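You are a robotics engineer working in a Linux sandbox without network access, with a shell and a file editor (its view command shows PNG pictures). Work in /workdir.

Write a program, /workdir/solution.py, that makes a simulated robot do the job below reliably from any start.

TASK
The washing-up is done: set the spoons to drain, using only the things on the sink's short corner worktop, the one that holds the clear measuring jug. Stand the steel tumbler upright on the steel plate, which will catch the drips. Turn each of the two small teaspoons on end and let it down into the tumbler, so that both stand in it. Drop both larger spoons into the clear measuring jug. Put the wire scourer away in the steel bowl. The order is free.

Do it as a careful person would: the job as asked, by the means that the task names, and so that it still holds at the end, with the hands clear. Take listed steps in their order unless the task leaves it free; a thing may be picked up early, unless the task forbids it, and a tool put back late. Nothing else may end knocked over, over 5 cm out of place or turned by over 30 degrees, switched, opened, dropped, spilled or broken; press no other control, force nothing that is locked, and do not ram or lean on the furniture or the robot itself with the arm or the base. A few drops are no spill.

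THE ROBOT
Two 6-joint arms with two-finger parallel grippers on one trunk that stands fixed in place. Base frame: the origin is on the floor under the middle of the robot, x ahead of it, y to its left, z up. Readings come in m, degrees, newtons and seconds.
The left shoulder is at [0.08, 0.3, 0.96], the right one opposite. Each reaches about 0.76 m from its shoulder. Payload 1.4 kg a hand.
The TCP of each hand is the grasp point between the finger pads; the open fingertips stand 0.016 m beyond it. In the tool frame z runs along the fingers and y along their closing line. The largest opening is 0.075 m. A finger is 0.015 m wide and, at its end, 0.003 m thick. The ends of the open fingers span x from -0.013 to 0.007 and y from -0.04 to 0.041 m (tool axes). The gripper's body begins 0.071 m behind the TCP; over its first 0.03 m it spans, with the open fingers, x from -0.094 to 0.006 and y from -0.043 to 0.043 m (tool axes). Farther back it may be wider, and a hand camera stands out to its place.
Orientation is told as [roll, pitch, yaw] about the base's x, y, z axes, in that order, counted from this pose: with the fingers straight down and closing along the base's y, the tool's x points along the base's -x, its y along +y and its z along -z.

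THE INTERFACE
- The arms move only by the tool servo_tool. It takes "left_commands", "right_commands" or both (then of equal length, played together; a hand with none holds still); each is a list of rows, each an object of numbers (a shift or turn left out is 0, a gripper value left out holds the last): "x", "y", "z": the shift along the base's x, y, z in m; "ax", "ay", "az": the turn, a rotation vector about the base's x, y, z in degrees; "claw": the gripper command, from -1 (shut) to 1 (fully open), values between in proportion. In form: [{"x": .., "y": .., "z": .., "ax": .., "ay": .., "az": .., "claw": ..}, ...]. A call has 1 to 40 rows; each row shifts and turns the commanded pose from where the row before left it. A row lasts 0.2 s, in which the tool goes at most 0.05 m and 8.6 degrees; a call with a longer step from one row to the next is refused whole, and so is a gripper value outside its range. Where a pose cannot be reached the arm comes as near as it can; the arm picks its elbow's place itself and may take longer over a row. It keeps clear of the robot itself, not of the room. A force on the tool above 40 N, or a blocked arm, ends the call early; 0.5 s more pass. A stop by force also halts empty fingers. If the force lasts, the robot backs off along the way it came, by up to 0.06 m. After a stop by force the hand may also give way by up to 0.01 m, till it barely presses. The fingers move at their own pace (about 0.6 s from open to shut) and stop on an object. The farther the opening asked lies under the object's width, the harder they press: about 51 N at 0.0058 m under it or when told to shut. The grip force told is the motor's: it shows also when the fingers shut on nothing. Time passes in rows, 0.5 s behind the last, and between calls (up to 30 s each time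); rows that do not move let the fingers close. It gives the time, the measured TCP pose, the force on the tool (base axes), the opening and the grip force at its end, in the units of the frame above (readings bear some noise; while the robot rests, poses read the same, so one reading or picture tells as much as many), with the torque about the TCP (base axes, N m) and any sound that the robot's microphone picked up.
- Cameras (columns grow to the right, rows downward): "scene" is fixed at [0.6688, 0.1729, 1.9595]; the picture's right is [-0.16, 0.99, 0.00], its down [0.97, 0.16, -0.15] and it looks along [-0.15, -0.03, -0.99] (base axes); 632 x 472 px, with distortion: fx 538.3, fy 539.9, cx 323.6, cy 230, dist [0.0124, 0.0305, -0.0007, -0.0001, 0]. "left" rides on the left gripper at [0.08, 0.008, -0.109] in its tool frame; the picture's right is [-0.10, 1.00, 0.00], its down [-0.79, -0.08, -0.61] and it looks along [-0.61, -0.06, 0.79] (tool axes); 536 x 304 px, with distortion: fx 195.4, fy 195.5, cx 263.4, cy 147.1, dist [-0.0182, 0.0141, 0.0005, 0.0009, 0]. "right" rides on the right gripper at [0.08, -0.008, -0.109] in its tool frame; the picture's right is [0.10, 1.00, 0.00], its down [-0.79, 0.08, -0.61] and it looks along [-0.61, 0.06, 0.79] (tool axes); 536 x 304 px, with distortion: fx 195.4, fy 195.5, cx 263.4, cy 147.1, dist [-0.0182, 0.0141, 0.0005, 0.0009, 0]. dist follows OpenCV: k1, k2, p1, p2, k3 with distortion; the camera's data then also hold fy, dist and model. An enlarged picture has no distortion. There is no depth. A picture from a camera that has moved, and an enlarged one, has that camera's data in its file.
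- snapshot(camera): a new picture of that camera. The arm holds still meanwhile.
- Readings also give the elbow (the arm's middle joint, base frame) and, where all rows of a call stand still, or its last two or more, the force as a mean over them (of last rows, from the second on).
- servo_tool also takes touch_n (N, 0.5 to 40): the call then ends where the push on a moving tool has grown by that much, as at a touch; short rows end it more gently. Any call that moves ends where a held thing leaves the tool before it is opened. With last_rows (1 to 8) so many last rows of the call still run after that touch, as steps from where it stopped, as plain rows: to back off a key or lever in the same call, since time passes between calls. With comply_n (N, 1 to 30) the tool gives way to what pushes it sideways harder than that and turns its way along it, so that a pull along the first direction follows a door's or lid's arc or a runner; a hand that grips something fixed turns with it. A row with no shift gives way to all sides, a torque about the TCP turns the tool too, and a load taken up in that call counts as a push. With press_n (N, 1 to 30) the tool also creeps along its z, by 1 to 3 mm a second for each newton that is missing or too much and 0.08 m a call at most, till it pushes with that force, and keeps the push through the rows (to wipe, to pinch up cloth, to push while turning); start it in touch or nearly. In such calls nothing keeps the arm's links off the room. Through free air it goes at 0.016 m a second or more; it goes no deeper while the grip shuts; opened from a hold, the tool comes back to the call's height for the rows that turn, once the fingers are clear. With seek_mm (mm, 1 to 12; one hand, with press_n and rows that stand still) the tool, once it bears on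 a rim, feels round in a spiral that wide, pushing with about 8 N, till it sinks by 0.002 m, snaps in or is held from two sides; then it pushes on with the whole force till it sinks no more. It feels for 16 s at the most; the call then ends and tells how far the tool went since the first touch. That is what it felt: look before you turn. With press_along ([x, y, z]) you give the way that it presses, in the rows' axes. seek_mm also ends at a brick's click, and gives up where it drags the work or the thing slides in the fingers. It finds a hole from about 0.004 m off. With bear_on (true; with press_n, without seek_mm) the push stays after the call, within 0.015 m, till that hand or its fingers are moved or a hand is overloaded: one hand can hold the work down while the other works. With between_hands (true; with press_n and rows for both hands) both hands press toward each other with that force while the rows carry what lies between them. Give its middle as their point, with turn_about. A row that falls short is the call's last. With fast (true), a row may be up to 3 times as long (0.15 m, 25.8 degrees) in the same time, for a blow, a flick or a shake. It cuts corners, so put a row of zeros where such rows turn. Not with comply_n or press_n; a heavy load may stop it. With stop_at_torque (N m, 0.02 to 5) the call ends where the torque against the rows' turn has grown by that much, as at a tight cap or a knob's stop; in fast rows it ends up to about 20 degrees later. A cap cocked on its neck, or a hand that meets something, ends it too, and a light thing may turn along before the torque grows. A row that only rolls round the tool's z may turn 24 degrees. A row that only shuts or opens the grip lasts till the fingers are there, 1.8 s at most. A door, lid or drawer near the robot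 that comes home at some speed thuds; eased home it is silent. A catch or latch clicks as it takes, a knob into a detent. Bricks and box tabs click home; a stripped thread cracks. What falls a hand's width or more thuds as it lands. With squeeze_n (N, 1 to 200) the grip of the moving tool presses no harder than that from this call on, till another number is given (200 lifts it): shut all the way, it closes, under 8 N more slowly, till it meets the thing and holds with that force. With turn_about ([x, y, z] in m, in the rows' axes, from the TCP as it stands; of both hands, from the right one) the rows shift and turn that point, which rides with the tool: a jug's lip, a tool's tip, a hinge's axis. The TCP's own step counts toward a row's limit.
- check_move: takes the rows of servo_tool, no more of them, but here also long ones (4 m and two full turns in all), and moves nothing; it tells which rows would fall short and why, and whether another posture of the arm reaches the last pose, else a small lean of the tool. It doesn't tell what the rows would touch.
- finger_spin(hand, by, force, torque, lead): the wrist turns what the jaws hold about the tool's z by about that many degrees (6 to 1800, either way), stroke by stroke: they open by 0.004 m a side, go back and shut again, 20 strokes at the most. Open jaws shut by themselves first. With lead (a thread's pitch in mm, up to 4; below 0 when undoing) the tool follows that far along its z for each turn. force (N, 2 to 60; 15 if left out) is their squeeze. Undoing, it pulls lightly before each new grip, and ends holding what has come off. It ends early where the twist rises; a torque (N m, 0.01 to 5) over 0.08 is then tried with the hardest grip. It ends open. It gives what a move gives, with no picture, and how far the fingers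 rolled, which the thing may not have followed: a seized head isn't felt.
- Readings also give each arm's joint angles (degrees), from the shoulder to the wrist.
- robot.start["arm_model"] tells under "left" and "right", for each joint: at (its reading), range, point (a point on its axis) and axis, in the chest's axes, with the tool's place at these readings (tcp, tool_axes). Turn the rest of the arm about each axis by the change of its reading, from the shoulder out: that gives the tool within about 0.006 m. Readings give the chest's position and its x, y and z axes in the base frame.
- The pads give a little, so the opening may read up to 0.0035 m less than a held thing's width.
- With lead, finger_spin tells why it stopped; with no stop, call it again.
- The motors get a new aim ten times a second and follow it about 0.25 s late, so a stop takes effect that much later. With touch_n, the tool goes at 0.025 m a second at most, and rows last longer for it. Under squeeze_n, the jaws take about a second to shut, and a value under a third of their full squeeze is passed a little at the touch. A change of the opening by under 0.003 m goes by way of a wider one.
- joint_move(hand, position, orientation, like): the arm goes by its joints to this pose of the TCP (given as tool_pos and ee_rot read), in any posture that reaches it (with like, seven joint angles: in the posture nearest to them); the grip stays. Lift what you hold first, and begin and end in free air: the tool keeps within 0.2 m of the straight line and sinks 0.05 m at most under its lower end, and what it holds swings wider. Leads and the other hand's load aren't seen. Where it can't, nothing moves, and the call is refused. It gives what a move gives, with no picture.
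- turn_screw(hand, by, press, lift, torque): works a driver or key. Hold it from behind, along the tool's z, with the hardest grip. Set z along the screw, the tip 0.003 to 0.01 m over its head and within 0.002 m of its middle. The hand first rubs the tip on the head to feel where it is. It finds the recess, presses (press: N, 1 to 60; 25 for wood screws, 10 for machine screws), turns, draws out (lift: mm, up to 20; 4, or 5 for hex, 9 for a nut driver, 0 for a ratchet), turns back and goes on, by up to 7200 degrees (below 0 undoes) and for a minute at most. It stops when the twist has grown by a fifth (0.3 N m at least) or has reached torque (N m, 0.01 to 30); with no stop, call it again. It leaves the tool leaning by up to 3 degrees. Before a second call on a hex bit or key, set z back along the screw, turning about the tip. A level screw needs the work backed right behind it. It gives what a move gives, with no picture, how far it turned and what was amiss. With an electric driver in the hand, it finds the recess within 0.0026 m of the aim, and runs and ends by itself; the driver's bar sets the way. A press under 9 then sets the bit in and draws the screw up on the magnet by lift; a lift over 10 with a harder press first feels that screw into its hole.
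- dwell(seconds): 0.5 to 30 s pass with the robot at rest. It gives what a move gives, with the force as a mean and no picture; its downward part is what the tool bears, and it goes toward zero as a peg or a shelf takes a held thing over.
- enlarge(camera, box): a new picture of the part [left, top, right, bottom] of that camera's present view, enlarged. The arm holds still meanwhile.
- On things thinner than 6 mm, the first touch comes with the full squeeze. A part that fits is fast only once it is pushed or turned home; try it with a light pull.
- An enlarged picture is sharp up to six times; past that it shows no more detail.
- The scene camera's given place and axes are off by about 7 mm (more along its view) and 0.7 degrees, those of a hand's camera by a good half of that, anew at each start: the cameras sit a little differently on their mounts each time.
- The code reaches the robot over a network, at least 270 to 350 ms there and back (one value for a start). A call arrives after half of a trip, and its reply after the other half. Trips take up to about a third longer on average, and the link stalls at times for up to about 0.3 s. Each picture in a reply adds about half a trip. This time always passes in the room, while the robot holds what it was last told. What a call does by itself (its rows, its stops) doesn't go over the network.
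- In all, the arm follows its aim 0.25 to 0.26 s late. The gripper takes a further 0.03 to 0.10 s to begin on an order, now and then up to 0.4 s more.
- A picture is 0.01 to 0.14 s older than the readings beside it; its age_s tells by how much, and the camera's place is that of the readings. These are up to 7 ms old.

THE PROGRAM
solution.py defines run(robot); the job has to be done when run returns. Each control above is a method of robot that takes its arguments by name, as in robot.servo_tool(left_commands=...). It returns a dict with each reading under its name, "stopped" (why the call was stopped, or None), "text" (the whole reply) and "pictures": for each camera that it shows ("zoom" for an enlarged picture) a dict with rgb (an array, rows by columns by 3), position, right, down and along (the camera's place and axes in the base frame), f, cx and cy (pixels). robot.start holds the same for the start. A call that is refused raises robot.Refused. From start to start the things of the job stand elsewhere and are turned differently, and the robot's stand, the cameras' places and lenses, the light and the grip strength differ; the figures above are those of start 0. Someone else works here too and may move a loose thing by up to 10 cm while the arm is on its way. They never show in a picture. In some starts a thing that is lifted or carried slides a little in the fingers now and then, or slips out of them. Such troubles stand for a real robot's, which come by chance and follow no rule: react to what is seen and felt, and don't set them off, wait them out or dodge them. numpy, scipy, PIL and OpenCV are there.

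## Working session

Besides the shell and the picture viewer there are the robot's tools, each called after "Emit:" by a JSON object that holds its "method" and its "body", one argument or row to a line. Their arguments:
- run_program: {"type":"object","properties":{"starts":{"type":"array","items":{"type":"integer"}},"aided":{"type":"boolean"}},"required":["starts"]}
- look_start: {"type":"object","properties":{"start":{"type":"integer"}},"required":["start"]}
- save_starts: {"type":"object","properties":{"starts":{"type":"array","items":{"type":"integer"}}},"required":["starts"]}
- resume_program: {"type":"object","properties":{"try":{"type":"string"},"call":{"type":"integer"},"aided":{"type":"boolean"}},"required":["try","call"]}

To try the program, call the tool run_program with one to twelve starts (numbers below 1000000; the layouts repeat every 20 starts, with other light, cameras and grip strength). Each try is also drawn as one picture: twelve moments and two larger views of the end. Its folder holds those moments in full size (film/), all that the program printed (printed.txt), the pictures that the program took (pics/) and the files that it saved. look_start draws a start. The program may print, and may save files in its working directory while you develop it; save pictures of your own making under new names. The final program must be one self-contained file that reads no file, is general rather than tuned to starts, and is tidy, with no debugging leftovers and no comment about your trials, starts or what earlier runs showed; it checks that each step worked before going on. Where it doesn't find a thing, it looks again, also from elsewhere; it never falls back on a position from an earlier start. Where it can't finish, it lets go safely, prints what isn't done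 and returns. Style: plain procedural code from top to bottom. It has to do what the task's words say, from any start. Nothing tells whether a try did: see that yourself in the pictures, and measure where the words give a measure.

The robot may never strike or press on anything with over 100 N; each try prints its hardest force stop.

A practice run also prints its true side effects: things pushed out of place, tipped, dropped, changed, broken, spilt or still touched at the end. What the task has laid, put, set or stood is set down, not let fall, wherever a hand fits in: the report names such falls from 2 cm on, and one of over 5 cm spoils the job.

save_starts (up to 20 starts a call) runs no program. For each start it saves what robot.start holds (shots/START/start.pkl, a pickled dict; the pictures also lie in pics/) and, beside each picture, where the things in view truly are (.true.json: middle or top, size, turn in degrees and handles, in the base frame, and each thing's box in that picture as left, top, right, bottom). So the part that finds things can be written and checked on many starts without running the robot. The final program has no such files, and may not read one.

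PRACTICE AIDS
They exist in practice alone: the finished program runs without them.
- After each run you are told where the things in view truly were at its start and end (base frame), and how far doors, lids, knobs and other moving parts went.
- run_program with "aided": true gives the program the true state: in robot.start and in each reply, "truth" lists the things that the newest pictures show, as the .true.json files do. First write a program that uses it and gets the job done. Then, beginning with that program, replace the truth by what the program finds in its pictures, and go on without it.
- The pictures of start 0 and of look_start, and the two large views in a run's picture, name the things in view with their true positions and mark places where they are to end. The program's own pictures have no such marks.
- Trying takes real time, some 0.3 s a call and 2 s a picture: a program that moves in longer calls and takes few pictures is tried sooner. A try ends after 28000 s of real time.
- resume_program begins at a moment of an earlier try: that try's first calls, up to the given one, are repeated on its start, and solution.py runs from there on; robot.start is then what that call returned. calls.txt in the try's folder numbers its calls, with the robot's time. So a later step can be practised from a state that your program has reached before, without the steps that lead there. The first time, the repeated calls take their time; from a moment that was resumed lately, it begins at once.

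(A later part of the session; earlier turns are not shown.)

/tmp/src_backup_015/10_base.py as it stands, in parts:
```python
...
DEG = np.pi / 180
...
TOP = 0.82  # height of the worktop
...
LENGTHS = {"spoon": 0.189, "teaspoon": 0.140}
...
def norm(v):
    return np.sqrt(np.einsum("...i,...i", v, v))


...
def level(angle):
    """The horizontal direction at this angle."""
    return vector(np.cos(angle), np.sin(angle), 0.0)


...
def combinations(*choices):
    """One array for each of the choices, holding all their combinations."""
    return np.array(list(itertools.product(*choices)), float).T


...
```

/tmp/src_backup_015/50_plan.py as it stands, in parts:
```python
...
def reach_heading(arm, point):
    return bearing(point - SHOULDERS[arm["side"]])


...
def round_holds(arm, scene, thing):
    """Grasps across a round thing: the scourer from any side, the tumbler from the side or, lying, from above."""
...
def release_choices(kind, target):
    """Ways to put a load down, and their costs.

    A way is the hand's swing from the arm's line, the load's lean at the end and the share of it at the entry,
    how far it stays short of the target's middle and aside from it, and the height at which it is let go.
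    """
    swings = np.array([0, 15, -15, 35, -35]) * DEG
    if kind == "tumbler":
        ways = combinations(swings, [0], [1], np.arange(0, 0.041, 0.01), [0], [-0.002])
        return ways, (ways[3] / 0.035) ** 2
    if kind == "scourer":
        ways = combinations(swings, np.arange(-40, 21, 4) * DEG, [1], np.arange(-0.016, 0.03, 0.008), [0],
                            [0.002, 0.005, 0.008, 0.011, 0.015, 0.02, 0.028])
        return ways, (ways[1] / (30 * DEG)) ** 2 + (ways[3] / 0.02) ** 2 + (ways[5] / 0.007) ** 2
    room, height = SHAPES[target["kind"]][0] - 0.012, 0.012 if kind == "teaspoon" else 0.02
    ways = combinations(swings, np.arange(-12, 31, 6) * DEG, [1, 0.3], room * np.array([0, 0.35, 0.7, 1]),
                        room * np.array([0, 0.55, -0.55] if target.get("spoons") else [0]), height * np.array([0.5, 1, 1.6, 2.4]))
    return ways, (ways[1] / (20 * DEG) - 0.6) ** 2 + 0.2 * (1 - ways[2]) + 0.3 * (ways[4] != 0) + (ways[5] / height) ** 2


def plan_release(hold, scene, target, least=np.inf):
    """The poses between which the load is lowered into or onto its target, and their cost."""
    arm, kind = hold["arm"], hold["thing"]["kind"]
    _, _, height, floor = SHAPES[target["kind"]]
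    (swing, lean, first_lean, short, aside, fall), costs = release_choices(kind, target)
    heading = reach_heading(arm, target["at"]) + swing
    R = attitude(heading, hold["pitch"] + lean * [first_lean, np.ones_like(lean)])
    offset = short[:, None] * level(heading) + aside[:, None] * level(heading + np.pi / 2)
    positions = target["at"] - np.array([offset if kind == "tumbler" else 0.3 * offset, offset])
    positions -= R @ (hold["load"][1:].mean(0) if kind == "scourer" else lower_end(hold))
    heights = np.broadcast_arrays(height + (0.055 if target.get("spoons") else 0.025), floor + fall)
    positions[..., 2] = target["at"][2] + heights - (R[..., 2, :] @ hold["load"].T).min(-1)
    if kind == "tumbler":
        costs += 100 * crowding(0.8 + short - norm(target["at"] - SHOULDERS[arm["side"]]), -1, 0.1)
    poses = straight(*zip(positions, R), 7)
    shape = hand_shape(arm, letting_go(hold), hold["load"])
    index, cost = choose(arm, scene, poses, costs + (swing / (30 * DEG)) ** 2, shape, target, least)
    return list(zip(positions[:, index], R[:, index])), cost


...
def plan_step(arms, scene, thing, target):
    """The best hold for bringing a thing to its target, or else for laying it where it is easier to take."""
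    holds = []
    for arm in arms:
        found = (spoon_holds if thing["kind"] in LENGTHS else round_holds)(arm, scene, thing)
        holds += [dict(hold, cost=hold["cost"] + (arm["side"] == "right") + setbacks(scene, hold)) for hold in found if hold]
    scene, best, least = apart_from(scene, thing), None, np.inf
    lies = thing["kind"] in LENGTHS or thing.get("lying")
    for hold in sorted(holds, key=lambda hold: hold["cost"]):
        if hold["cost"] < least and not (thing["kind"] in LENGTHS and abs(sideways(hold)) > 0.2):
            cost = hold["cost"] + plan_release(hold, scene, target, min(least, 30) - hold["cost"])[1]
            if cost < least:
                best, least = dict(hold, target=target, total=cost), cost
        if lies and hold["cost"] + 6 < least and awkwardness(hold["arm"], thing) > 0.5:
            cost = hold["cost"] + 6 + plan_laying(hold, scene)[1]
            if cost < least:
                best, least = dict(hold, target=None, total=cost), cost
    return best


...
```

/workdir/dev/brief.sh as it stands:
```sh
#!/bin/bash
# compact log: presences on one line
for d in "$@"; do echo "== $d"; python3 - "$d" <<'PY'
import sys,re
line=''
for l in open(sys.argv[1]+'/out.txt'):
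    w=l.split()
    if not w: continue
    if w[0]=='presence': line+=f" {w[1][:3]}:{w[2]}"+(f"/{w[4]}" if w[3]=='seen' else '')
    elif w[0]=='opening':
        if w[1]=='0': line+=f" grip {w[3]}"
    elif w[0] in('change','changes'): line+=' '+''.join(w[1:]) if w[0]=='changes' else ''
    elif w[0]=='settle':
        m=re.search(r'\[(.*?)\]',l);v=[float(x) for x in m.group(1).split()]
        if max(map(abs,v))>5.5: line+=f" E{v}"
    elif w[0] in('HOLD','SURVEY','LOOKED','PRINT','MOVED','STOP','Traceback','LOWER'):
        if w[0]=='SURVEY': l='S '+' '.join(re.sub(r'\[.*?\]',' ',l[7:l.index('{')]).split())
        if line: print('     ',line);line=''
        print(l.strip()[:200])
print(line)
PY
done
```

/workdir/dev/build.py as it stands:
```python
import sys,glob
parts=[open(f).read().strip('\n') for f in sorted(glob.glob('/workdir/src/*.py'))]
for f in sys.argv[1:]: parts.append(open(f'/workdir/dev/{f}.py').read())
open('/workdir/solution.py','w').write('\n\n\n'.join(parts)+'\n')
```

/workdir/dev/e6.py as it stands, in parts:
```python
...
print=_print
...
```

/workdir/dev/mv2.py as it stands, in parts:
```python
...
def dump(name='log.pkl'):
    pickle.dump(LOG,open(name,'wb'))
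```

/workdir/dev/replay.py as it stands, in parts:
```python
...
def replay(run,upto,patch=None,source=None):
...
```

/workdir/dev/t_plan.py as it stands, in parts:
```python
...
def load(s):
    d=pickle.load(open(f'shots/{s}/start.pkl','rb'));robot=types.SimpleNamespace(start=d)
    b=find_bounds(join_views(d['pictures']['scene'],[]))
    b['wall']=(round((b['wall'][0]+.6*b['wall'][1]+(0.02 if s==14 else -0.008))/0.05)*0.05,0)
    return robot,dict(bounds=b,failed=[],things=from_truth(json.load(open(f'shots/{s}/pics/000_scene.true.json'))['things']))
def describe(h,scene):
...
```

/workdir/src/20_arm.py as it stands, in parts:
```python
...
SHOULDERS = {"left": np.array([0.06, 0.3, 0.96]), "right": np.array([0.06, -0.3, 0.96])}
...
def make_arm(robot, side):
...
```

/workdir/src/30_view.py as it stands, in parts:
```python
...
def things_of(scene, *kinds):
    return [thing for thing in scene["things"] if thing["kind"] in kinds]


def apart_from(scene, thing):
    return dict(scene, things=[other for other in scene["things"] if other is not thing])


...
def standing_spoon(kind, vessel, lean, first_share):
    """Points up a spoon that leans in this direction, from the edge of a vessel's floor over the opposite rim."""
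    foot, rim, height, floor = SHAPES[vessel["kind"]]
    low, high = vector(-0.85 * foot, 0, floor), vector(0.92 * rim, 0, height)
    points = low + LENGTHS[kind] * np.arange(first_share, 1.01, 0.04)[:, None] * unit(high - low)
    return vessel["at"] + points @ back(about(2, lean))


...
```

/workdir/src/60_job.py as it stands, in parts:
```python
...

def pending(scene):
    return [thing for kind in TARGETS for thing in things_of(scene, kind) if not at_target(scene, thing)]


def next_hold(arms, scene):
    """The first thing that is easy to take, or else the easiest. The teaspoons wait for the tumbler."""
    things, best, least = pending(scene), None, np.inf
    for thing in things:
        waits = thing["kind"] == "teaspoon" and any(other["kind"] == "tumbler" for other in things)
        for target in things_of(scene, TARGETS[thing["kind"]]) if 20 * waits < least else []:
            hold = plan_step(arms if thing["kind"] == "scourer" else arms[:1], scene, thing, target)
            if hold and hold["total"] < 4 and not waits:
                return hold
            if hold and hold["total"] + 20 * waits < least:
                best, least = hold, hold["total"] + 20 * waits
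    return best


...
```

```bash
cd /workdir; dev/brief.sh runs/017_start139 | grep -v "^ *\[('jug"; tail -5 runs/017_start139/out.txt; dev/brief.sh runs/017_start132 | grep -v '^S ' | grep -v "^ *\[('jug"
```

```text
== runs/017_start139
S pla 0.92 bow 0.89 jug 0.70 tum 0.94 sco 0.51 tea 0.83 spo 0.82 tea 0.79 spo 0.71
S pla 0.91 bow 0.86 tum 0.94 jug 0.65 sco 0.51 tea 0.83 spo 0.81 tea 0.79 spo 0.71
       [('tumbler',2),('jug',3573)]
LOOKED left 6 [-0.07  0.67 -0.78 -0.73  0.5  -1.87  0.97] 9 9 n37 t75.0
HOLD tumbler left cost 2.1/2.1 beta 25 end -1 lever 0.073 width 0.0660  n37 t75.0
       tum:0.96 tum:0.96 tum:0.93 tum:0.67 grip 0.0655 pla:0.92
LOWER 0/3 -1/3 1/5 err [ 0. -0.  1.] gap 3  n64 t131.5
S pla 0.91 bow 0.86 tum 0.93 jug 0.59 sco 0.51 tea 0.83 spo 0.81 tea 0.77 spo 0.69
       [('tumbler',1475),('jug',0)]
HOLD spoon left cost 0.9/1.3 beta -10 end -1 lever 0.160 width 0.0389  n80 t145.8
       spo:0.51/48 spo:0.46/46 spo:0.50/47 E[3.1, 0.9, 6.6] spo:0.44/48 grip 0.0385 jug:0.77
LOWER -7/-18 2/-16 -1/-17 1/4 -2/4 -4/3 -0/2 -2/2 -3/3 -1/2 -1/2 err [-1.  0. -1.] gap 15  n108 t214.4
S pla 0.91 bow 0.86 tum 0.93 jug 0.59 sco 0.51 tea 0.83 tea 0.77 spo 0.70
       [('tumbler',0),('jug',1592)]
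HOLD spoon left cost 0.1/3.6 beta -10 end 1 lever 0.124 width 0.0092  n124 t228.8
       spo:0.79/53 spo:0.78/54 spo:0.42/55 spo:0.53/55 grip 0.0089 jug:0.78
LOWER 2/4 -1/-4 -9/1 1/5 -3/3 -3/3 1/6 -3/4 0/4 -1/3 -2/2 1/5 err [0. 0. 1.] gap 39  n153 t302.9
S pla 0.91 bow 0.86 tum 0.93 jug 0.57 sco 0.52 tea 0.83 tea 0.77
       [('tumbler',0),('jug',2810)]
HOLD teaspoon left cost 0.6/1.0 beta -10 end -1 lever 0.119 width 0.0288  n169 t317.4
       tea:0.63/58 tea:0.63/56 tea:0.58/56 tea:0.56/55 grip 0.0268 tum:0.66
LOWER -2/-10 -0/-10 -0/6 -1/7 1/8 -0/9 -1/8 0/9 err [-0.  0.  0.] gap 14  n193 t378.7
S pla 0.91 bow 0.86 tum 0.85 jug 0.57 sco 0.52 tea 0.77
       [('tumbler',313),('jug',0)]
HOLD teaspoon left cost 1.7/3.5 beta -10 end 1 lever 0.101 width 0.0077  n209 t394.3
       tea:0.82/57 tea:0.77/59 tea:0.72/61 tea:0.65/61 grip 0.0068 tum:0.92
LOWER -8/-18 -2/-13 1/5 -1/4 0/6 -2/7 -1/7 0/7 -3/5 err [-0.  1. -3.] gap 17  n238 t470.7
S pla 0.91 bow 0.86 tum 0.81 jug 0.57 sco 0.52
       [('tumbler',603),('jug',0)]
S pla 0.91 bow 0.86 tum 0.80 jug 0.57 sco 0.52
       [('tumbler',0),('jug',0)]
LOOKED right 4 [ 0.36  0.1   0.49 -3.84 -1.26 -0.48  0.38] 5 5 n275 t540.9
PRINT Not done: the scourer has not been brought to the bowl. n275 t540.9

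   changes [('tumbler', 603), ('jug', 0)]
SURVEY pla[720, 383]0.91 bow[700, 37]0.86 tum[727, 383]0.80 jug[721, 171]0.57 sco[495, 62]0.52 {'spoon': 2, 'teaspoon': 2} {'spoon': 324, 'teaspoon': 4} n275 t540.9
   changes [('tumbler', 0), ('jug', 0)]
LOOKED right 4 [ 0.36  0.1   0.49 -3.84 -1.26 -0.48  0.38] 5 5 n275 t540.9
PRINT Not done: the scourer has not been brought to the bowl. n275 t540.9
== runs/017_start132
LOOKED left 6 [ 0.24  0.55 -0.6   3.15  0.39 -1.73  0.45] 9 9 n31 t71.5
HOLD scourer left cost 0.0/0.8 beta 60 end -1 lever 0.027 width 0.0380  n31 t71.5
       sco:0.36 sco:0.39 sco:0.41 sco:0.34 grip 0.0359 bow:0.91
LOWER -3/-9 -0/-9 3/10 -7/3 -2/-6 err [-1.  1. -2.] gap 6  n53 t124.6
HOLD tumbler left cost 0.0/0.0 beta 25 end -1 lever 0.073 width 0.0660  n66 t136.7
       tum:0.22 tum:0.21 tum:0.20
PRINT take: the tumbler no longer shows where it was n77 t161.3
HOLD tumbler left cost 0.0/0.0 beta 25 end -1 lever 0.073 width 0.0660  n87 t171.4
       tum:0.96 tum:0.96 tum:0.95 tum:0.95 grip 0.0649 pla:0.92
LOWER 3/4 -1/3 -1/2 2/8 err [1. 1. 2.] gap 5  n113 t221.1
HOLD spoon left cost 0.6/1.0 beta -10 end -1 lever 0.160 width 0.0389  n126 t234.9
       spo:0.49/50 spo:0.45/48 spo:0.46/50 spo:0.44/50 grip 0.0385 jug:0.72
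LOWER -6/-15 -4/-19 0/-19 -4/4 -6/-2 3/9 -1/8 -5/5 -2/6 -2/6 -5/5 err [ 0.  1. -5.] gap 11  n155 t302.6
HOLD spoon left cost 0.7/3.4 beta -10 end 1 lever 0.137 width 0.0104  n168 t316.4
       spo:0.80/52 spo:0.81/51 spo:0.79/52 spo:0.80/52 grip 0.0095
STOP 181 stopped in row 9 (left hand): the held thing left the tool; the commanded pose is now the measured one | clock: 360.2
PRINT put: the left arm stopped: stopped in row 9 (left hand): the held thing left the tool; the commanded pose is now the measured one n181 t360.2
HOLD spoon left cost 0.7/3.4 beta -10 end 1 lever 0.137 width 0.0104  n192 t369.8
       spo:0.75/53 spo:0.78/51 spo:0.77/52 spo:0.62/53 grip 0.0095 jug:0.73
LOWER -13/-21 2/-18 -5/-16 -5/-2 -7/-5 -10/-9 -9/-5 -3/1 1/7 -9/6 -5/5 -5/6 err [-1.  0. -5.] gap 21  n221 t447.4
HOLD teaspoon left cost 0.5/0.8 beta 0 end -1 lever 0.115 width 0.0288  n234 t461.8
       tea:0.67/62 tea:0.62/62 tea:0.63/64 tea:0.60/60 grip 0.0273
STOP 247 stopped in row 1 (left hand): the held thing left the tool; the commanded pose is now the measured one | clock: 500.7
PRINT put: the left arm stopped: stopped in row 1 (left hand): the held thing left the tool; the commanded pose is now the measured one n247 t500.7
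HOLD teaspoon left cost 0.5/0.8 beta 0 end -1 lever 0.115 width 0.0288  n258 t511.1
       tea:0.67/62 tea:0.64/61 tea:0.54/62 tea:0.62/62 grip 0.0271 tum:0.79
LOWER 4/7 0/7 -0/6 -3/4 2/6 0/6 -1/6 -0/5 err [-1. -0. -0.] gap 14  n283 t570.9
HOLD teaspoon left cost 1.1/1.7 beta 0 end 1 lever 0.098 width 0.0077  n296 t585.1
       tea:0.80/68 tea:0.80/67 tea:0.81/69 tea:0.77/68 grip 0.0069 tum:0.83
LOWER 6/6 -2/5 0/6 -1/5 1/6 -0/6 0/6 0/6 -1/6 -0/5 err [-0.  1. -0.] gap 14  n323 t652.6
PRINT The job is done. n336 t666.7
```

View /workdir/runs/017_start139/film.png

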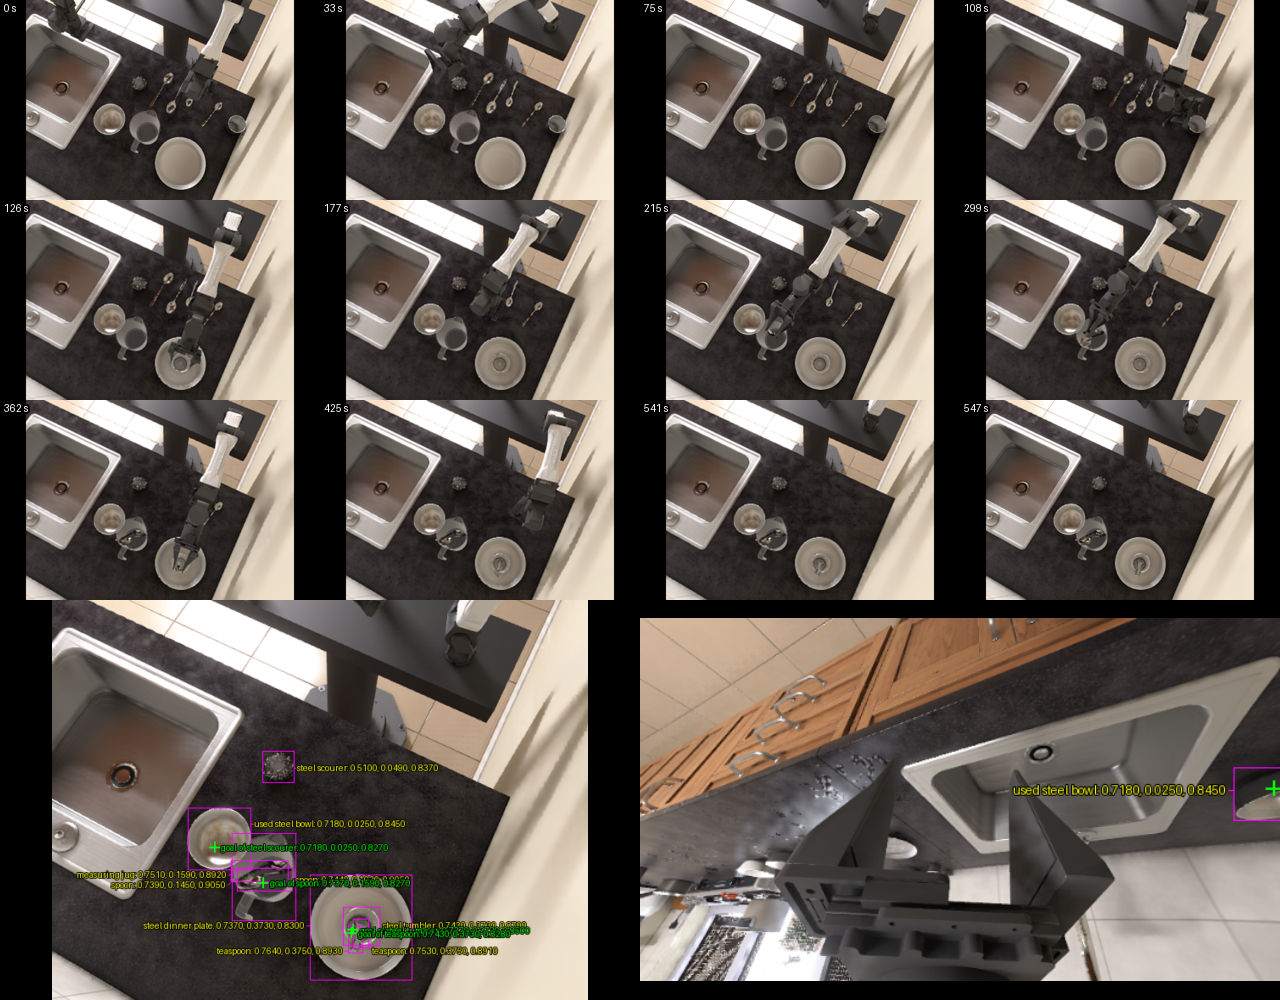

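```bash
cd /workdir; cat dev/replay.py; cat dev/t_plan.py; cat dev/t_17.py | head -40
```

```text
"""replay(run, upto, source=None): runs the run's own program on its logged replies, up to a call; returns (globals, traceback frames)."""
import sys,pickle,io,types
class Done(Exception): pass
def replay(run,upto,patch=None,source=None):
    L=pickle.load(open(run+'/log.pkl','rb'))
    src=source or open(run+'/solution.py').read().split('import pickle,traceback')[0]
    G={};exec(src,G)
    class R:
        start=L[0][2];n=0
        class Refused(Exception): pass
        def __getattr__(s,name):
            def call(**kw):
                R.n+=1
                if R.n>=upto: raise Done()
                assert L[R.n][0]==name,(R.n,name,L[R.n][0])
                return L[R.n][2]
            return call
    if patch: patch(G,R)
    try: G['run'](R())
    except Done:
        tb=sys.exc_info()[2];F={}
        while tb: F[tb.tb_frame.f_code.co_name]=tb.tb_frame.f_locals;tb=tb.tb_next
        return G,F
    return G,{}
import sys,pickle,glob,json,time,types; sys.path.insert(0,'dev')
for f in sorted(glob.glob('src/*.py')): exec(open(f).read())
np.set_printoptions(precision=3,suppress=True,linewidth=160)
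def from_truth(tr):
    th=[]
    for u in tr:
        k=u['name'].split()[-1]
        if 'centre' in u and (k in SHAPES or k in LENGTHS):
            p=np.array(u['centre'][:2])-(0.0155*level(u['yaw']*DEG)[:2] if k=='jug' else 0)
            th.append(dict(kind=k,at=np.r_[p,TOP],yaw=u['yaw']*DEG,score=1))
    return th
def load(s):
    d=pickle.load(open(f'shots/{s}/start.pkl','rb'));robot=types.SimpleNamespace(start=d)
    b=find_bounds(join_views(d['pictures']['scene'],[]))
    b['wall']=(round((b['wall'][0]+.6*b['wall'][1]+(0.02 if s==14 else -0.008))/0.05)*0.05,0)
    return robot,dict(bounds=b,failed=[],things=from_truth(json.load(open(f'shots/{s}/pics/000_scene.true.json'))['things']))
def describe(h,scene):
    if h is None: return 'NONE'
    t=h['thing'];s=f"{t['kind'][:3]} {h['arm']['side'][0]} c{h['cost']:.1f}/{h['total']:.1f} b{h['pitch']/DEG:.0f}"
    if t['kind'] in LENGTHS: s+=f" e{h['end']} l{norm(lower_end(h))*100:.0f} g{np.arcsin(sideways(h))/DEG:.0f}"
    if h['target'] is None: return s+' RELAY'
    P,c=plan_release(h,apart_from(scene,t),h['target']);tg=h['target'];p,R=zip(*P)
    e=p[-1]+R[-1]@lower_end(h)-tg['at'];hd=reach_heading(h['arm'],tg['at']);s+=f" o{e@level(hd)*1e3:.0f},{e@level(hd+np.pi/2)*1e3:.0f} L{(-np.arcsin(R[-1][2,2])-h['pitch'])/DEG:.0f}"
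    fall=(p[-1]+h['load']@R[-1].T)[:,2].min()-tg['at'][2]-SHAPES[tg['kind']][3]
    return s+f" p{-np.arcsin(R[-1][2,2])/DEG:.0f} f{fall*1000:.0f}"
import os;LEAN=float(os.environ.get('LEAN',0))*DEG
if __name__=='__main__':
  for s in map(int,sys.argv[1:]) if len(sys.argv)>1 else range(20):
    robot,scene=load(s);arms=[make_arm(robot,'left'),make_arm(robot,'right')];t0=time.time();o=[]
    for a in arms: a['errors'][3]=2*DEG
    get=lambda k:[t for t in scene['things'] if t['kind']==k]
    for kind,tk in (('scourer','bowl'),('tumbler','plate'),('spoon','jug'),('teaspoon','tumbler')):
        for t in get(kind):
            tg=get(tk)[0];h=plan_step(arms if kind=='scourer' else arms[:1],scene,t,tg);o.append(describe(h,scene))
            if kind=='tumbler':
                P,c=plan_release(h,apart_from(scene,t),tg);p,R=zip(*P);t['at']=p[-1]+R[-1]@lower_end(h);o[-1]+=f" s{norm(t['at']-tg['at'])*1000:.0f}"
            else:
                scene=apart_from(scene,t);tg['spoons']=kind in LENGTHS
                if tg['spoons']: tg['standing']=standing_spoon(kind,tg,reach_heading(arms[0],tg['at'])+LEAN,0. if kind=='spoon' else 0.6)
    print(s,' | '.join(o),'%.0fs'%(time.time()-t0),flush=True)
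exec(open('dev/t_plan.py').read().split("if __name__")[0])
import cProfile,pstats
robot,scene=load(17);arms=[make_arm(robot,'left')];arms[0]['errors'][3]=2*DEG
tum,pl=things_of(scene,'tumbler')[0],things_of(scene,'plate')[0];tum['at']=pl['at']+[-0.02,0,0.004]
ts=things_of(scene,'teaspoon');sp=things_of(scene,'spoon');jug=things_of(scene,'jug')[0]
sc=dict(scene,things=[t for t in scene['things'] if t['kind'] not in('spoon','scourer')])
h=plan_step(arms,sc,ts[0],tum);print(describe(h,sc),plan_laying(h,apart_from(sc,ts[0])))
jug['spoons']=True;jug['standing']=standing_spoon('spoon',jug,-0.2,0.)
cProfile.run("h=plan_step(arms,apart_from(scene,sp[0]),sp[1],jug)",'/tmp/prof');pstats.Stats('/tmp/prof').sort_stats('cumtime').print_stats(16)
```

```bash
cd /workdir; export OMP_NUM_THREADS=1 OPENBLAS_NUM_THREADS=1; cat > dev/t_139.py <<'E'
import sys,pickle,time;sys.path.insert(0,'dev')
from replay import *
import numpy as np
np.set_printoptions(precision=3,suppress=True,linewidth=160)
S=[]
def patch(G,R):
    f=G['next_hold']
    def g(arms,scene):
        sc={k:v for k,v in scene.items() if k not in('view','pattern')}
        S.append(pickle.loads(pickle.dumps(([{k:v for k,v in a.items() if k!='robot'} for a in arms],dict(sc,failed=[])))))
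        return f(arms,scene)
    G['next_hold']=g
replay('runs/017_start139',9999,patch)
pickle.dump(S,open('/tmp/s139.pkl','wb'));print(len(S))
E
time python3 dev/t_139.py
```

```text
Not done: the scourer has not been brought to the bowl.
7
real	2m41.211s
user	2m30.690s
sys	0m3.294s
```

```bash
cd /workdir; export OMP_NUM_THREADS=1 OPENBLAS_NUM_THREADS=1; cat > /tmp/a.py <<'E'
exec(open('dev/t_plan.py').read().split("if __name__")[0])
S=pickle.load(open('/tmp/s139.pkl','rb'))
for i in (0,5,6):
  arms,scene=S[i]
  print(i,[(t['kind'],t['at'][:2],round(t['yaw']/DEG)) for t in scene['things'] if t['kind'] in('bowl','jug','scourer')],scene['bounds'])
  t=things_of(scene,'scourer')[0];tg=things_of(scene,'bowl')[0]
  for a in arms:
    print(a['side'],a['errors'][:7]/DEG,a['errors'][7:])
    for h in round_holds(a,scene,t):
        if h:
            P,c=plan_release(h,apart_from(scene,t),tg)
            print('  ',round(h['pitch']/DEG),round(h['cost'],2),c,describe(dict(h,total=c,target=tg),scene) if c<np.inf else '')
E
python3 /tmp/a.py
```

```text
0 [('bowl', array([0.7  , 0.037]), 0), ('jug', array([0.722, 0.171]), 0), ('scourer', array([0.495, 0.062]), 0)] {'wall': (np.float64(0.5630000000000002), np.float64(-0.004999999999999994)), 'front': (np.float64(0.30800000000000016), np.float64(6.938893903907228e-18)), 'sink': (np.float64(-0.07699999999999985), np.float64(6.938893903907228e-18))}
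left [-0.071  0.671 -0.78  -0.73   0.5   -1.872  0.974] [ 0.001  0.001 -0.     0.007  0.002 -0.    -0.022  0.013  0.003  0.008 -0.01  -0.001  0.   ]
   40 0.34 17.949179839955228 sco l c0.3/17.9 b40 o5,1 L-16 p24 f28
   50 0.0 11.779274233677285 sco l c0.0/11.8 b50 o-1,-0 L-24 p26 f20
   60 0.0 14.714638217052475 sco l c0.0/14.7 b60 o10,3 L-36 p24 f20
   70 0.0 17.31468121223976 sco l c0.0/17.3 b70 o-13,0 L-40 p30 f20
right [0. 0. 0. 0. 0. 0. 0.] [0. 0. 0. 0. 0. 0. 0. 0. 0. 0. 0. 0. 0.]
   40 0.12 13.879390576224415 sco r c0.1/13.9 b40 o-12,-0 L-12 p28 f20
   50 0.0 11.216312799390693 sco r c0.0/11.2 b50 o-1,0 L-24 p26 f20
   60 0.0 14.54838855721376 sco r c0.0/14.5 b60 o10,-0 L-36 p24 f20
5 [('bowl', array([0.7  , 0.037]), 0), ('jug', array([0.721, 0.171]), 0), ('scourer', array([0.495, 0.062]), 0)] {'wall': (np.float64(0.5630000000000002), np.float64(-0.004999999999999994)), 'front': (np.float64(0.30800000000000016), np.float64(6.938893903907228e-18)), 'sink': (np.float64(-0.07699999999999985), np.float64(6.938893903907228e-18))}
left [-0.132  1.381  0.19  -1.26   0.613 -1.939  0.68 ] [ 0.001  0.001 -0.001  0.005  0.    -0.    -0.019  0.011  0.013  0.    -0.024 -0.002 -0.005]
   40 0.28 inf 
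   50 0.0 inf 
   60 0.0 inf 
   70 0.0 inf 
right [0. 0. 0. 0. 0. 0. 0.] [0. 0. 0. 0. 0. 0. 0. 0. 0. 0. 0. 0. 0.]
   40 0.12 13.879390576224415 sco r c0.1/13.9 b40 o-12,-0 L-12 p28 f20
   50 0.0 11.216312799390693 sco r c0.0/11.2 b50 o-1,0 L-24 p26 f20
   60 0.0 14.54838855721376 sco r c0.0/14.5 b60 o10,-0 L-36 p24 f20
6 [('bowl', array([0.7  , 0.037]), 0), ('jug', array([0.721, 0.171]), 358), ('scourer', array([0.495, 0.062]), 0)] {'wall': (np.float64(0.5630000000000002), np.float64(-0.004999999999999994)), 'front': (np.float64(0.30800000000000016), np.float64(6.938893903907228e-18)), 'sink': (np.float64(-0.07699999999999985), np.float64(6.938893903907228e-18))}
left [-0.132  1.381  0.19  -1.26   0.613 -1.939  0.68 ] [ 0.001  0.001 -0.001  0.005  0.    -0.    -0.019  0.011  0.013  0.    -0.024 -0.002 -0.005]
   40 0.28 inf 
   50 0.0 inf 
   60 0.0 inf 
   70 0.0 inf 
right [ 0.362  0.103  0.493 -3.838 -1.256 -0.479  0.384] [ 0.001 -0.    -0.002 -0.003  0.003 -0.    -0.031  0.011 -0.    -0.008 -0.005 -0.001 -0.001]
   40 0.05 inf 
   50 0.0 inf 
   60 0.0 inf 
```

```bash
cd /workdir; export OMP_NUM_THREADS=1 OPENBLAS_NUM_THREADS=1; cat > /tmp/b.py <<'E'
exec(open('dev/t_plan.py').read().split("if __name__")[0])
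d=pickle.load(open('shots/19/start.pkl','rb'))
print([j['range'] for j in d['arm_model']['left']['joints']] if 'joints' in d['arm_model']['left'] else d['arm_model']['left'])
S=pickle.load(open('/tmp/s139.pkl','rb'))
arms,scene=S[6]
t=things_of(scene,'scourer')[0];tg=things_of(scene,'bowl')[0]
old=release_choices
def wide(falls):
  def rc(kind,target):
    if kind!='scourer': return old(kind,target)
    ways = combinations(np.array([0, 15, -15, 35, -35]) * DEG, np.arange(-40, 21, 4) * DEG, [1], np.arange(-0.016, 0.03, 0.008), [0],falls)
    return ways, (ways[1] / (30 * DEG)) ** 2 + (ways[3] / 0.02) ** 2 + (ways[5] / 0.007) ** 2
  return rc
a=arms[1]
for falls in ([0.005,0.011,0.02,0.028],[0.005,0.011,0.02,0.028,0.034,0.04]):
  release_choices=wide(falls)
  for e3 in (-4,0,4):
    a['errors'][:]=0;a['errors'][3]=e3*DEG
    hs=[h for h in round_holds(a,scene,t) if h]
    o=[]
    for D in (0.68,0.70,0.72,0.74,0.76,0.78,0.8):
        tg['at']=np.r_[SHOULDERS['right'][:2]+D*level(0.4)[:2],TOP];sc=dict(scene,things=[tg])
        r=[(plan_release(h,sc,tg)[1],i) for i,h in enumerate(hs)];c,i=min(r)
        o.append(f'{D}: '+(describe(dict(hs[i],total=c,target=tg),sc)[10:] if c<np.inf else '-'))
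    print(e3,' | '.join(o))
E
python3 /tmp/b.py
```

```text
{'at': [-0.33, 26.72, 0.0, 93.17, 60.02, 89.51, -0.33], 'range': [[-148.0, 173.0], [-88.0, 118.0], [0.0, 0.0], [2.0, 175.0], [-88.0, 88.0], [2.0, 178.0], [-118.0, 118.0]], 'point': [[0.06, 0.3, -0.0409], [0.08, 0.3001, 0.0], [0.08, 0.3001, 0.0], [0.1987, 0.3008, 0.2358], [0.441, 0.3022, 0.1657], [0.4806, 0.3024, 0.0918], [0.4412, 0.3019, 0.0564]], 'axis': [[0.0, 0.0, -1.0], [-0.0057, 1.0, 0.0], [0.0, 0.0, 0.0], [-0.0057, 1.0, 0.0], [-0.0057, 1.0, 0.0], [1.0, 0.0057, 0.0015], [-0.0015, 0.0085, 1.0]], 'slides': [False, False, False, False, False, False, False], 'tcp': [0.3974, 0.3008, -0.0746], 'tool_axes': [[-1.0, 0.0001, -0.0015], [0.0001, 1.0, -0.0085], [0.0015, -0.0085, -1.0]]}
-4 0.68: /4.8 b60 o23,-0 L-24 p36 f11 | 0.7: /6.3 b50 o22,-0 L-20 p30 f11 | 0.72: /11.0 b50 o7,-0 L-24 p26 f20 | 0.74: /21.1 b50 o-8,0 L-28 p22 f28 | 0.76: - | 0.78: - | 0.8: -
0 0.68: /4.8 b60 o23,-0 L-24 p36 f11 | 0.7: /6.3 b50 o22,-0 L-20 p30 f11 | 0.72: /11.0 b50 o7,-0 L-24 p26 f20 | 0.74: /21.1 b50 o-8,0 L-28 p22 f28 | 0.76: - | 0.78: - | 0.8: -
4 0.68: /4.8 b60 o23,-0 L-24 p36 f11 | 0.7: /6.3 b50 o22,-0 L-20 p30 f11 | 0.72: /11.0 b50 o7,-0 L-24 p26 f20 | 0.74: /21.1 b50 o-8,0 L-28 p22 f28 | 0.76: - | 0.78: - | 0.8: -
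-4 0.68: /4.8 b60 o23,-0 L-24 p36 f11 | 0.7: /6.3 b50 o22,-0 L-20 p30 f11 | 0.72: /11.0 b50 o7,-0 L-24 p26 f20 | 0.74: /21.1 b50 o-8,0 L-28 p22 f28 | 0.76: - | 0.78: - | 0.8: -
0 0.68: /4.8 b60 o23,-0 L-24 p36 f11 | 0.7: /6.3 b50 o22,-0 L-20 p30 f11 | 0.72: /11.0 b50 o7,-0 L-24 p26 f20 | 0.74: /21.1 b50 o-8,0 L-28 p22 f28 | 0.76: - | 0.78: - | 0.8: -
4 0.68: /4.8 b60 o23,-0 L-24 p36 f11 | 0.7: /6.3 b50 o22,-0 L-20 p30 f11 | 0.72: /11.0 b50 o7,-0 L-24 p26 f20 | 0.74: /21.1 b50 o-8,0 L-28 p22 f28 | 0.76: - | 0.78: - | 0.8: -
```

```bash
cd /workdir; ls runs | tr '\n' ' ' | cut -c1-3000; echo; ls runs/017_start139; grep -h MOVED runs/*/out.txt | grep -E "MOVED (jug|bowl|plate)" | cut -c1-140 | head -30; cat dev/finals.py
```

```text
002_start13 003_start0 004_start0 005_start20 005_start23 005_start27 005_start33 006_start40 007_start41 007_start42 008_start1 009_start0 009_start2 009_start3 009_start4 009_start5 009_start6 009_start7 009_start8 010_start10 010_start11 010_start12 010_start13 010_start14 010_start15 010_start16 010_start17 010_start18 010_start19 010_start9 011_start10 011_start14 011_start18 011_start19 011_start2 011_start9 012_start10 013_start13 013_start15 013_start17 013_start18 013_start5 013_start9 014_start100 014_start101 014_start102 014_start103 014_start104 014_start105 014_start106 014_start107 014_start108 014_start109 015_start110 015_start111 015_start112 015_start113 015_start114 015_start115 015_start116 015_start117 015_start118 015_start119 016_start118 017_start130 017_start131 017_start132 017_start133 017_start134 017_start135 017_start136 017_start137 017_start138 017_start139 

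calls.txt
film
film.png
log.pkl
out.txt
pics
printed.txt
solution.py
MOVED jug [792. 127. 899.] tilt 10 from [805. 123. 892.] hand 0.181 n 320 t 633.7
MOVED jug [778. 132. 892.] tilt 0 from [792. 127. 899.] hand 0.086 n 323 t 641.2
MOVED jug [721. 130. 892.] tilt 0 from [749. 207. 892.] hand 0.208 n 17 t 39.8
import sys,re
for d in sys.argv[1:]:
    L=open(d+'/out.txt').read().split('\n');hold=None
    for i,l in enumerate(L):
        if l.startswith('HOLD'): hold=l
        if l.startswith('   opening 0 ->') and L[i-1].startswith('   settle') and L[i-2].startswith('   presence'):
            n=lambda s:int(re.search(r' n(\d+) ',s).group(1))
            k=n(L[i-1])-n(L[i-2])-1
            if k>=2: print(d[5:],' '.join(hold.split()[1:2]+hold.split()[5:9]),'corr',k,L[i-1].strip()[7:].split(' w ')[0],'grip',l.split()[3],'n',n(L[i-2]))
```

```bash
cd /workdir; cat > /tmp/m.py <<'E'
import glob,re,numpy as np
for f in sorted(glob.glob('runs/01[0-7]*/out.txt')+glob.glob('runs/009*/out.txt')):
    last={};o=[]
    for l in open(f):
        if l.startswith('SURVEY'):
            for k,x,y in re.findall(r'(pla|bow|jug)\[(-?\d+), (-?\d+)\]',l):
                p=np.array([int(x),int(y)])
                if k in last and np.hypot(*(p-last[k]))>20:
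                    D=lambda q:min(np.hypot(*(q-[60,300])),np.hypot(*(q-[60,-300])))
                    o.append(f"{k} {last[k]}->{p} D {D(last[k]):.0f}->{D(p):.0f} {l.split()[-1]}")
                last[k]=p
    if o: print(f[5:-8],o)
E
python3 /tmp/m.py; ls runs/01[0-7]*/out.txt runs/009*/out.txt | wc -l
```

```text
011_start18 ['jug [814 143]->[785 152] D 770->740 t680.7']
011_start9 ['jug [766 196]->[737 119] D 714->701 t94.1']
015_start116 ['jug [723 108]->[682  64] D 690->665 t73.3']
017_start136 ['jug [705 120]->[776 135] D 670->735 t71.9']
017_start139 ['jug [674 201]->[722 171] D 622->674 t75.0']
61
```

```bash
cd /workdir; export OMP_NUM_THREADS=1 OPENBLAS_NUM_THREADS=1; python3 dev/t_plan.py 10 11 16 19 > /tmp/plan_old.txt & python3 dev/t_plan.py 0 1 2 3 4 5 6 7 > /tmp/plan_old2.txt; wait; python3 - <<'E'
p='src/50_plan.py';s=open(p).read()
for old,new in [
('''np.array([offset if kind == "tumbler" else 0.3 * offset, offset])''','''np.array([0.3 * offset if kind in LENGTHS else offset, offset])'''),
('''0.015, 0.02, 0.028])''','''0.015, 0.02, 0.026, 0.032])'''),
('''min(least, 30) - hold''','''min(least, 35) - hold''')]:
    assert old in s;s=s.replace(old,new)
open(p,'w').write(s)
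p='src/60_job.py';s=open(p).read()
for old,new in [
('''    """The first thing that is easy to take, or else the easiest. The teaspoons wait for the tumbler."""
''','''    """The first thing that is easy to take, or else the easiest."""
'''),
('''        waits = thing["kind"] == "teaspoon" and any(other["kind"] == "tumbler" for other in things)
''','''        waits = any(other["kind"] == WAITS_FOR.get(thing["kind"]) for other in things)
'''),
('''def pending(scene):''','''# The tumbler is carried empty, and spoons that stand in the jug may bar the way to the bowl.
WAITS_FOR = {"teaspoon": "tumbler", "spoon": "scourer"}


def pending(scene):''')]:
    assert old in s;s=s.replace(old,new)
open(p,'w').write(s)
E
python3 /tmp/a.py | grep -v "^[0-9]"; sed -i 's/for falls in (.*):/for falls in ([0.005,0.011,0.015,0.02,0.026,0.032],):/; s/for e3 in (-4,0,4)/for e3 in (0,)/' /tmp/b.py;  python3 /tmp/b.py | tail -1;  python3 dev/t_plan.py 10 11 16 19 > /tmp/plan_new.txt & python3 dev/t_plan.py 0 1 2 3 4 5 6 7 > /tmp/plan_new2.txt; wait; cat /tmp/plan_old.txt /tmp/plan_old2.txt | cut -d'|' -f1; echo; cat /tmp/plan_new.txt /tmp/plan_new2.txt| cut -d'|' -f1
```

```text
left [-0.071  0.671 -0.78  -0.73   0.5   -1.872  0.974] [ 0.001  0.001 -0.     0.007  0.002 -0.    -0.022  0.013  0.003  0.008 -0.01  -0.001  0.   ]
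   40 0.34 12.183300980337453 sco l c0.3/12.2 b40 o-4,-1 L-12 p28 f20
   50 0.0 11.431381863860295 sco l c0.0/11.4 b50 o-1,-0 L-24 p26 f20
   60 0.0 11.26696615496139 sco l c0.0/11.3 b60 o1,0 L-32 p28 f15
   70 0.0 12.97876713289629 sco l c0.0/13.0 b70 o-5,-1 L-40 p30 f15
right [0. 0. 0. 0. 0. 0. 0.] [0. 0. 0. 0. 0. 0. 0. 0. 0. 0. 0. 0. 0.]
   40 0.12 11.071713486560444 sco r c0.1/11.1 b40 o-4,-0 L-12 p28 f20
   50 0.0 11.216230923280467 sco r c0.0/11.2 b50 o-1,0 L-24 p26 f20
   60 0.0 9.839650260031886 sco r c0.0/9.8 b60 o1,-0 L-32 p28 f15
left [-0.132  1.381  0.19  -1.26   0.613 -1.939  0.68 ] [ 0.001  0.001 -0.001  0.005  0.    -0.    -0.019  0.011  0.013  0.    -0.024 -0.002 -0.005]
   40 0.28 18.155858727502313 sco l c0.3/18.2 b40 o-19,-5 L-16 p24 f26
   50 0.0 15.032475109315037 sco l c0.0/15.0 b50 o-16,-4 L-24 p26 f20
   60 0.0 14.6839440941594 sco l c0.0/14.7 b60 o-14,-4 L-32 p28 f20
   70 0.0 16.46986814221131 sco l c0.0/16.5 b70 o-12,-3 L-40 p30 f20
right [0. 0. 0. 0. 0. 0. 0.] [0. 0. 0. 0. 0. 0. 0. 0. 0. 0. 0. 0. 0.]
   40 0.12 11.071713486560444 sco r c0.1/11.1 b40 o-4,-0 L-12 p28 f20
   50 0.0 11.216230923280467 sco r c0.0/11.2 b50 o-1,0 L-24 p26 f20
   60 0.0 9.839650260031886 sco r c0.0/9.8 b60 o1,-0 L-32 p28 f15
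left [-0.132  1.381  0.19  -1.26   0.613 -1.939  0.68 ] [ 0.001  0.001 -0.001  0.005  0.    -0.    -0.019  0.011  0.013  0.    -0.024 -0.002 -0.005]
   40 0.28 18.155858727502313 sco l c0.3/18.2 b40 o-19,-5 L-16 p24 f26
   50 0.0 15.032475109315037 sco l c0.0/15.0 b50 o-16,-4 L-24 p26 f20
   60 0.0 14.683944094159394 sco l c0.0/14.7 b60 o-14,-4 L-32 p28 f20
   70 0.0 16.46986814221131 sco l c0.0/16.5 b70 o-12,-3 L-40 p30 f20
right [ 0.362  0.103  0.493 -3.838 -1.256 -0.479  0.384] [ 0.001 -0.    -0.002 -0.003  0.003 -0.    -0.031  0.011 -0.    -0.008 -0.005 -0.001 -0.001]
   40 0.05 17.951673229270313 sco r c0.0/18.0 b40 o-19,-0 L-16 p24 f26
   50 0.0 15.586001824999624 sco r c0.0/15.6 b50 o-17,-0 L-24 p26 f20
   60 0.0 18.272501104464133 sco r c0.0/18.3 b60 o-14,-0 L-36 p24 f26
0 0.68: /5.5 b50 o13,0 L-16 p34 f11 | 0.7: /6.7 b50 o14,0 L-20 p30 f11 | 0.72: /9.7 b60 o1,0 L-32 p28 f15 | 0.74: /13.0 b50 o-9,0 L-24 p26 f20 | 0.76: /21.2 b50 o-16,-0 L-28 p22 f26 | 0.78: - | 0.8: -
10 sco r c1.0/3.6 b70 o23,0 L-24 p46 f5 
11 sco l c0.0/6.4 b50 o22,0 L-20 p30 f11 
16 sco r c1.0/5.2 b50 o20,-0 L-12 p38 f8 
19 sco l c0.0/7.6 b60 o17,0 L-32 p28 f11 
0 sco r c1.0/5.5 b60 o23,-0 L-24 p36 f8 
1 sco l c0.0/1.5 b60 o9,0 L-4 p56 f5 
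2 sco l c0.0/1.9 b60 o10,-0 L-8 p52 f5 
3 sco l c0.0/1.5 b60 o9,-0 L-4 p56 f5 
4 sco r c1.0/5.5 b60 o23,-0 L-24 p36 f8 
5 sco l c0.0/4.8 b60 o23,-0 L-24 p36 f8 
6 sco r c1.0/6.6 b60 o24,0 L-28 p32 f11 
7 sco l c0.0/2.8 b60 o21,-0 L-16 p44 f5 

10 sco r c1.0/3.7 b70 o15,0 L-24 p46 f8 
11 sco l c0.0/7.7 b60 o17,-0 L-32 p28 f11 
16 sco r c1.0/5.6 b60 o23,0 L-24 p36 f8 
19 sco l c0.0/8.5 b60 o9,0 L-32 p28 f15 
0 sco r c1.0/6.0 b60 o15,0 L-24 p36 f8 
1 sco l c0.0/1.5 b70 o13,0 L-16 p54 f5 
2 sco l c0.0/2.0 b70 o14,0 L-20 p50 f5 
3 sco l c0.0/1.5 b70 o13,0 L-16 p54 f5 
4 sco r c1.0/6.5 b60 o15,-0 L-24 p36 f8 
5 sco l c0.0/5.5 b50 o13,-0 L-16 p34 f11 
6 sco r c1.0/7.4 b60 o16,0 L-28 p32 f11 
7 sco l c0.0/3.2 b60 o13,-0 L-16 p44 f8 
```

```bash
cd /workdir; export OMP_NUM_THREADS=1 OPENBLAS_NUM_THREADS=1; python3 - <<'E'
p='src/50_plan.py';s=open(p).read()
for old,new in [
('''    positions = target["at"] - np.array([0.3 * offset if kind in LENGTHS else offset, offset])
''','''    plumb = (short[:, None] > 0) & (kind not in LENGTHS)  # otherwise the entry is nearer to the middle
    positions = target["at"] - np.array([np.where(plumb, offset, 0.3 * offset), offset])
''')]:
    assert old in s;s=s.replace(old,new)
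open(p,'w').write(s)
E
python3 /tmp/a.py | grep -v "^[0-9]" | tail -9; python3 /tmp/b.py | tail -1;  python3 dev/t_plan.py 10 11 16 19 > /tmp/plan_new.txt & python3 dev/t_plan.py 0 1 2 3 4 5 6 7 > /tmp/plan_new2.txt; wait; cat /tmp/plan_new.txt /tmp/plan_new2.txt| cut -d'|' -f1; diff <(cat /tmp/plan_old.txt /tmp/plan_old2.txt | cut -d'|' -f2- | sed 's/ [0-9]*s$//') <(cat /tmp/plan_new.txt /tmp/plan_new2.txt| cut -d'|' -f2- | sed 's/ [0-9]*s$//')
```

```text
left [-0.132  1.381  0.19  -1.26   0.613 -1.939  0.68 ] [ 0.001  0.001 -0.001  0.005  0.    -0.    -0.019  0.011  0.013  0.    -0.024 -0.002 -0.005]
   40 0.28 18.155858727502313 sco l c0.3/18.2 b40 o-19,-5 L-16 p24 f26
   50 0.0 15.032475109315026 sco l c0.0/15.0 b50 o-16,-4 L-24 p26 f20
   60 0.0 14.683944094159394 sco l c0.0/14.7 b60 o-14,-4 L-32 p28 f20
   70 0.0 16.46986814221131 sco l c0.0/16.5 b70 o-12,-3 L-40 p30 f20
right [ 0.362  0.103  0.493 -3.838 -1.256 -0.479  0.384] [ 0.001 -0.    -0.002 -0.003  0.003 -0.    -0.031  0.011 -0.    -0.008 -0.005 -0.001 -0.001]
   40 0.05 17.951673229270313 sco r c0.0/18.0 b40 o-19,-0 L-16 p24 f26
   50 0.0 15.586001824999624 sco r c0.0/15.6 b50 o-17,-0 L-24 p26 f20
   60 0.0 18.272501104464133 sco r c0.0/18.3 b60 o-14,-0 L-36 p24 f26
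0 0.68: /4.8 b60 o23,-0 L-24 p36 f11 | 0.7: /6.3 b50 o22,-0 L-20 p30 f11 | 0.72: /9.7 b60 o1,0 L-32 p28 f15 | 0.74: /13.0 b50 o-9,0 L-24 p26 f20 | 0.76: /21.2 b50 o-16,-0 L-28 p22 f26 | 0.78: - | 0.8: -
10 sco r c1.0/3.6 b70 o23,0 L-24 p46 f5 
11 sco l c0.0/6.4 b50 o22,0 L-20 p30 f11 
16 sco r c1.0/5.2 b50 o20,-0 L-12 p38 f8 
19 sco l c0.0/7.6 b60 o17,0 L-32 p28 f11 
0 sco r c1.0/5.5 b60 o23,-0 L-24 p36 f8 
1 sco l c0.0/1.5 b60 o9,0 L-4 p56 f5 
2 sco l c0.0/1.9 b60 o10,-0 L-8 p52 f5 
3 sco l c0.0/1.5 b60 o9,-0 L-4 p56 f5 
4 sco r c1.0/5.5 b60 o23,-0 L-24 p36 f8 
5 sco l c0.0/4.8 b60 o23,-0 L-24 p36 f8 
6 sco r c1.0/6.6 b60 o24,0 L-28 p32 f11 
7 sco l c0.0/2.8 b60 o21,-0 L-16 p44 f5 
```

```bash
cd /workdir; export OMP_NUM_THREADS=1 OPENBLAS_NUM_THREADS=1; cat > /tmp/c.py <<'E'
exec(open('dev/t_plan.py').read().split("if __name__")[0])
robot,scene=load(18);arms=[make_arm(robot,'left')];arms[0]['errors'][3]=2*DEG
jug=things_of(scene,'jug')[0];sp=things_of(scene,'spoon');hd=reach_heading(arms[0],jug['at'])
print(norm((jug['at']-SHOULDERS['left'])[:2]))
second=int(sys.argv[1])
for D in (0.78,0.80,0.82,0.84,0.86):
    jug['at']=np.r_[SHOULDERS['left'][:2]+D*level(hd)[:2],TOP]
    sc=dict(scene,things=[jug]+sp)
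    if second: jug['spoons']=True;jug['standing']=standing_spoon('spoon',jug,hd+np.pi/2*second,0.)
    print(second,D,[describe(plan_step(arms,sc,t,jug),sc) for t in sp],flush=True)
E
python3 /tmp/c.py 0 > /tmp/c0.txt & python3 /tmp/c.py 2 > /tmp/c2.txt; wait; cat /tmp/c0.txt /tmp/c2.txt
```

```text
0.7679506507546945
0 0.78 ['spo l c0.8/1.9 b-10 e-1 l16 g0 o-13,0 L-6 p-16 f10', 'spo l c0.9/2.0 b-20 e-1 l16 g0 o-13,0 L-6 p-26 f10']
0 0.8 ['spo l c0.8/2.9 b-10 e-1 l16 g0 o0,-0 L-12 p-22 f10', 'spo l c1.5/3.3 b-10 e-1 l16 g-5 o0,0 L-12 p-22 f10']
0 0.82 ['spo l c0.1/9.2 b-10 e-1 l8 g0 RELAY', 'spo l c0.1/9.6 b-10 e-1 l8 g0 RELAY']
0 0.84 ['spo l c0.1/9.2 b-10 e-1 l8 g0 RELAY', 'spo l c0.1/9.6 b-10 e-1 l8 g0 RELAY']
0 0.86 ['spo l c0.1/9.2 b-10 e-1 l8 g0 RELAY', 'spo l c0.1/9.6 b-10 e-1 l8 g0 RELAY']
0.7679506507546945
2 0.78 ['spo l c0.8/4.0 b-10 e-1 l16 g0 o0,-20 L-12 p-22 f10', 'spo l c0.9/4.2 b-20 e-1 l16 g0 o-13,-20 L-6 p-26 f10']
2 0.8 ['spo l c0.1/9.2 b-10 e-1 l8 g0 RELAY', 'spo l c0.1/9.6 b-10 e-1 l8 g0 RELAY']
2 0.82 ['spo l c0.1/9.2 b-10 e-1 l8 g0 RELAY', 'spo l c0.1/9.6 b-10 e-1 l8 g0 RELAY']
2 0.84 ['spo l c0.1/9.2 b-10 e-1 l8 g0 RELAY', 'spo l c0.1/9.6 b-10 e-1 l8 g0 RELAY']
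2 0.86 ['spo l c0.1/9.2 b-10 e-1 l8 g0 RELAY', 'spo l c0.1/9.6 b-10 e-1 l8 g0 RELAY']
```

```bash
cd /workdir; python3 dev/build.py wrap e6; python3 -c "import ast;ast.parse(open('solution.py').read())"
```

```text
(no output)
```

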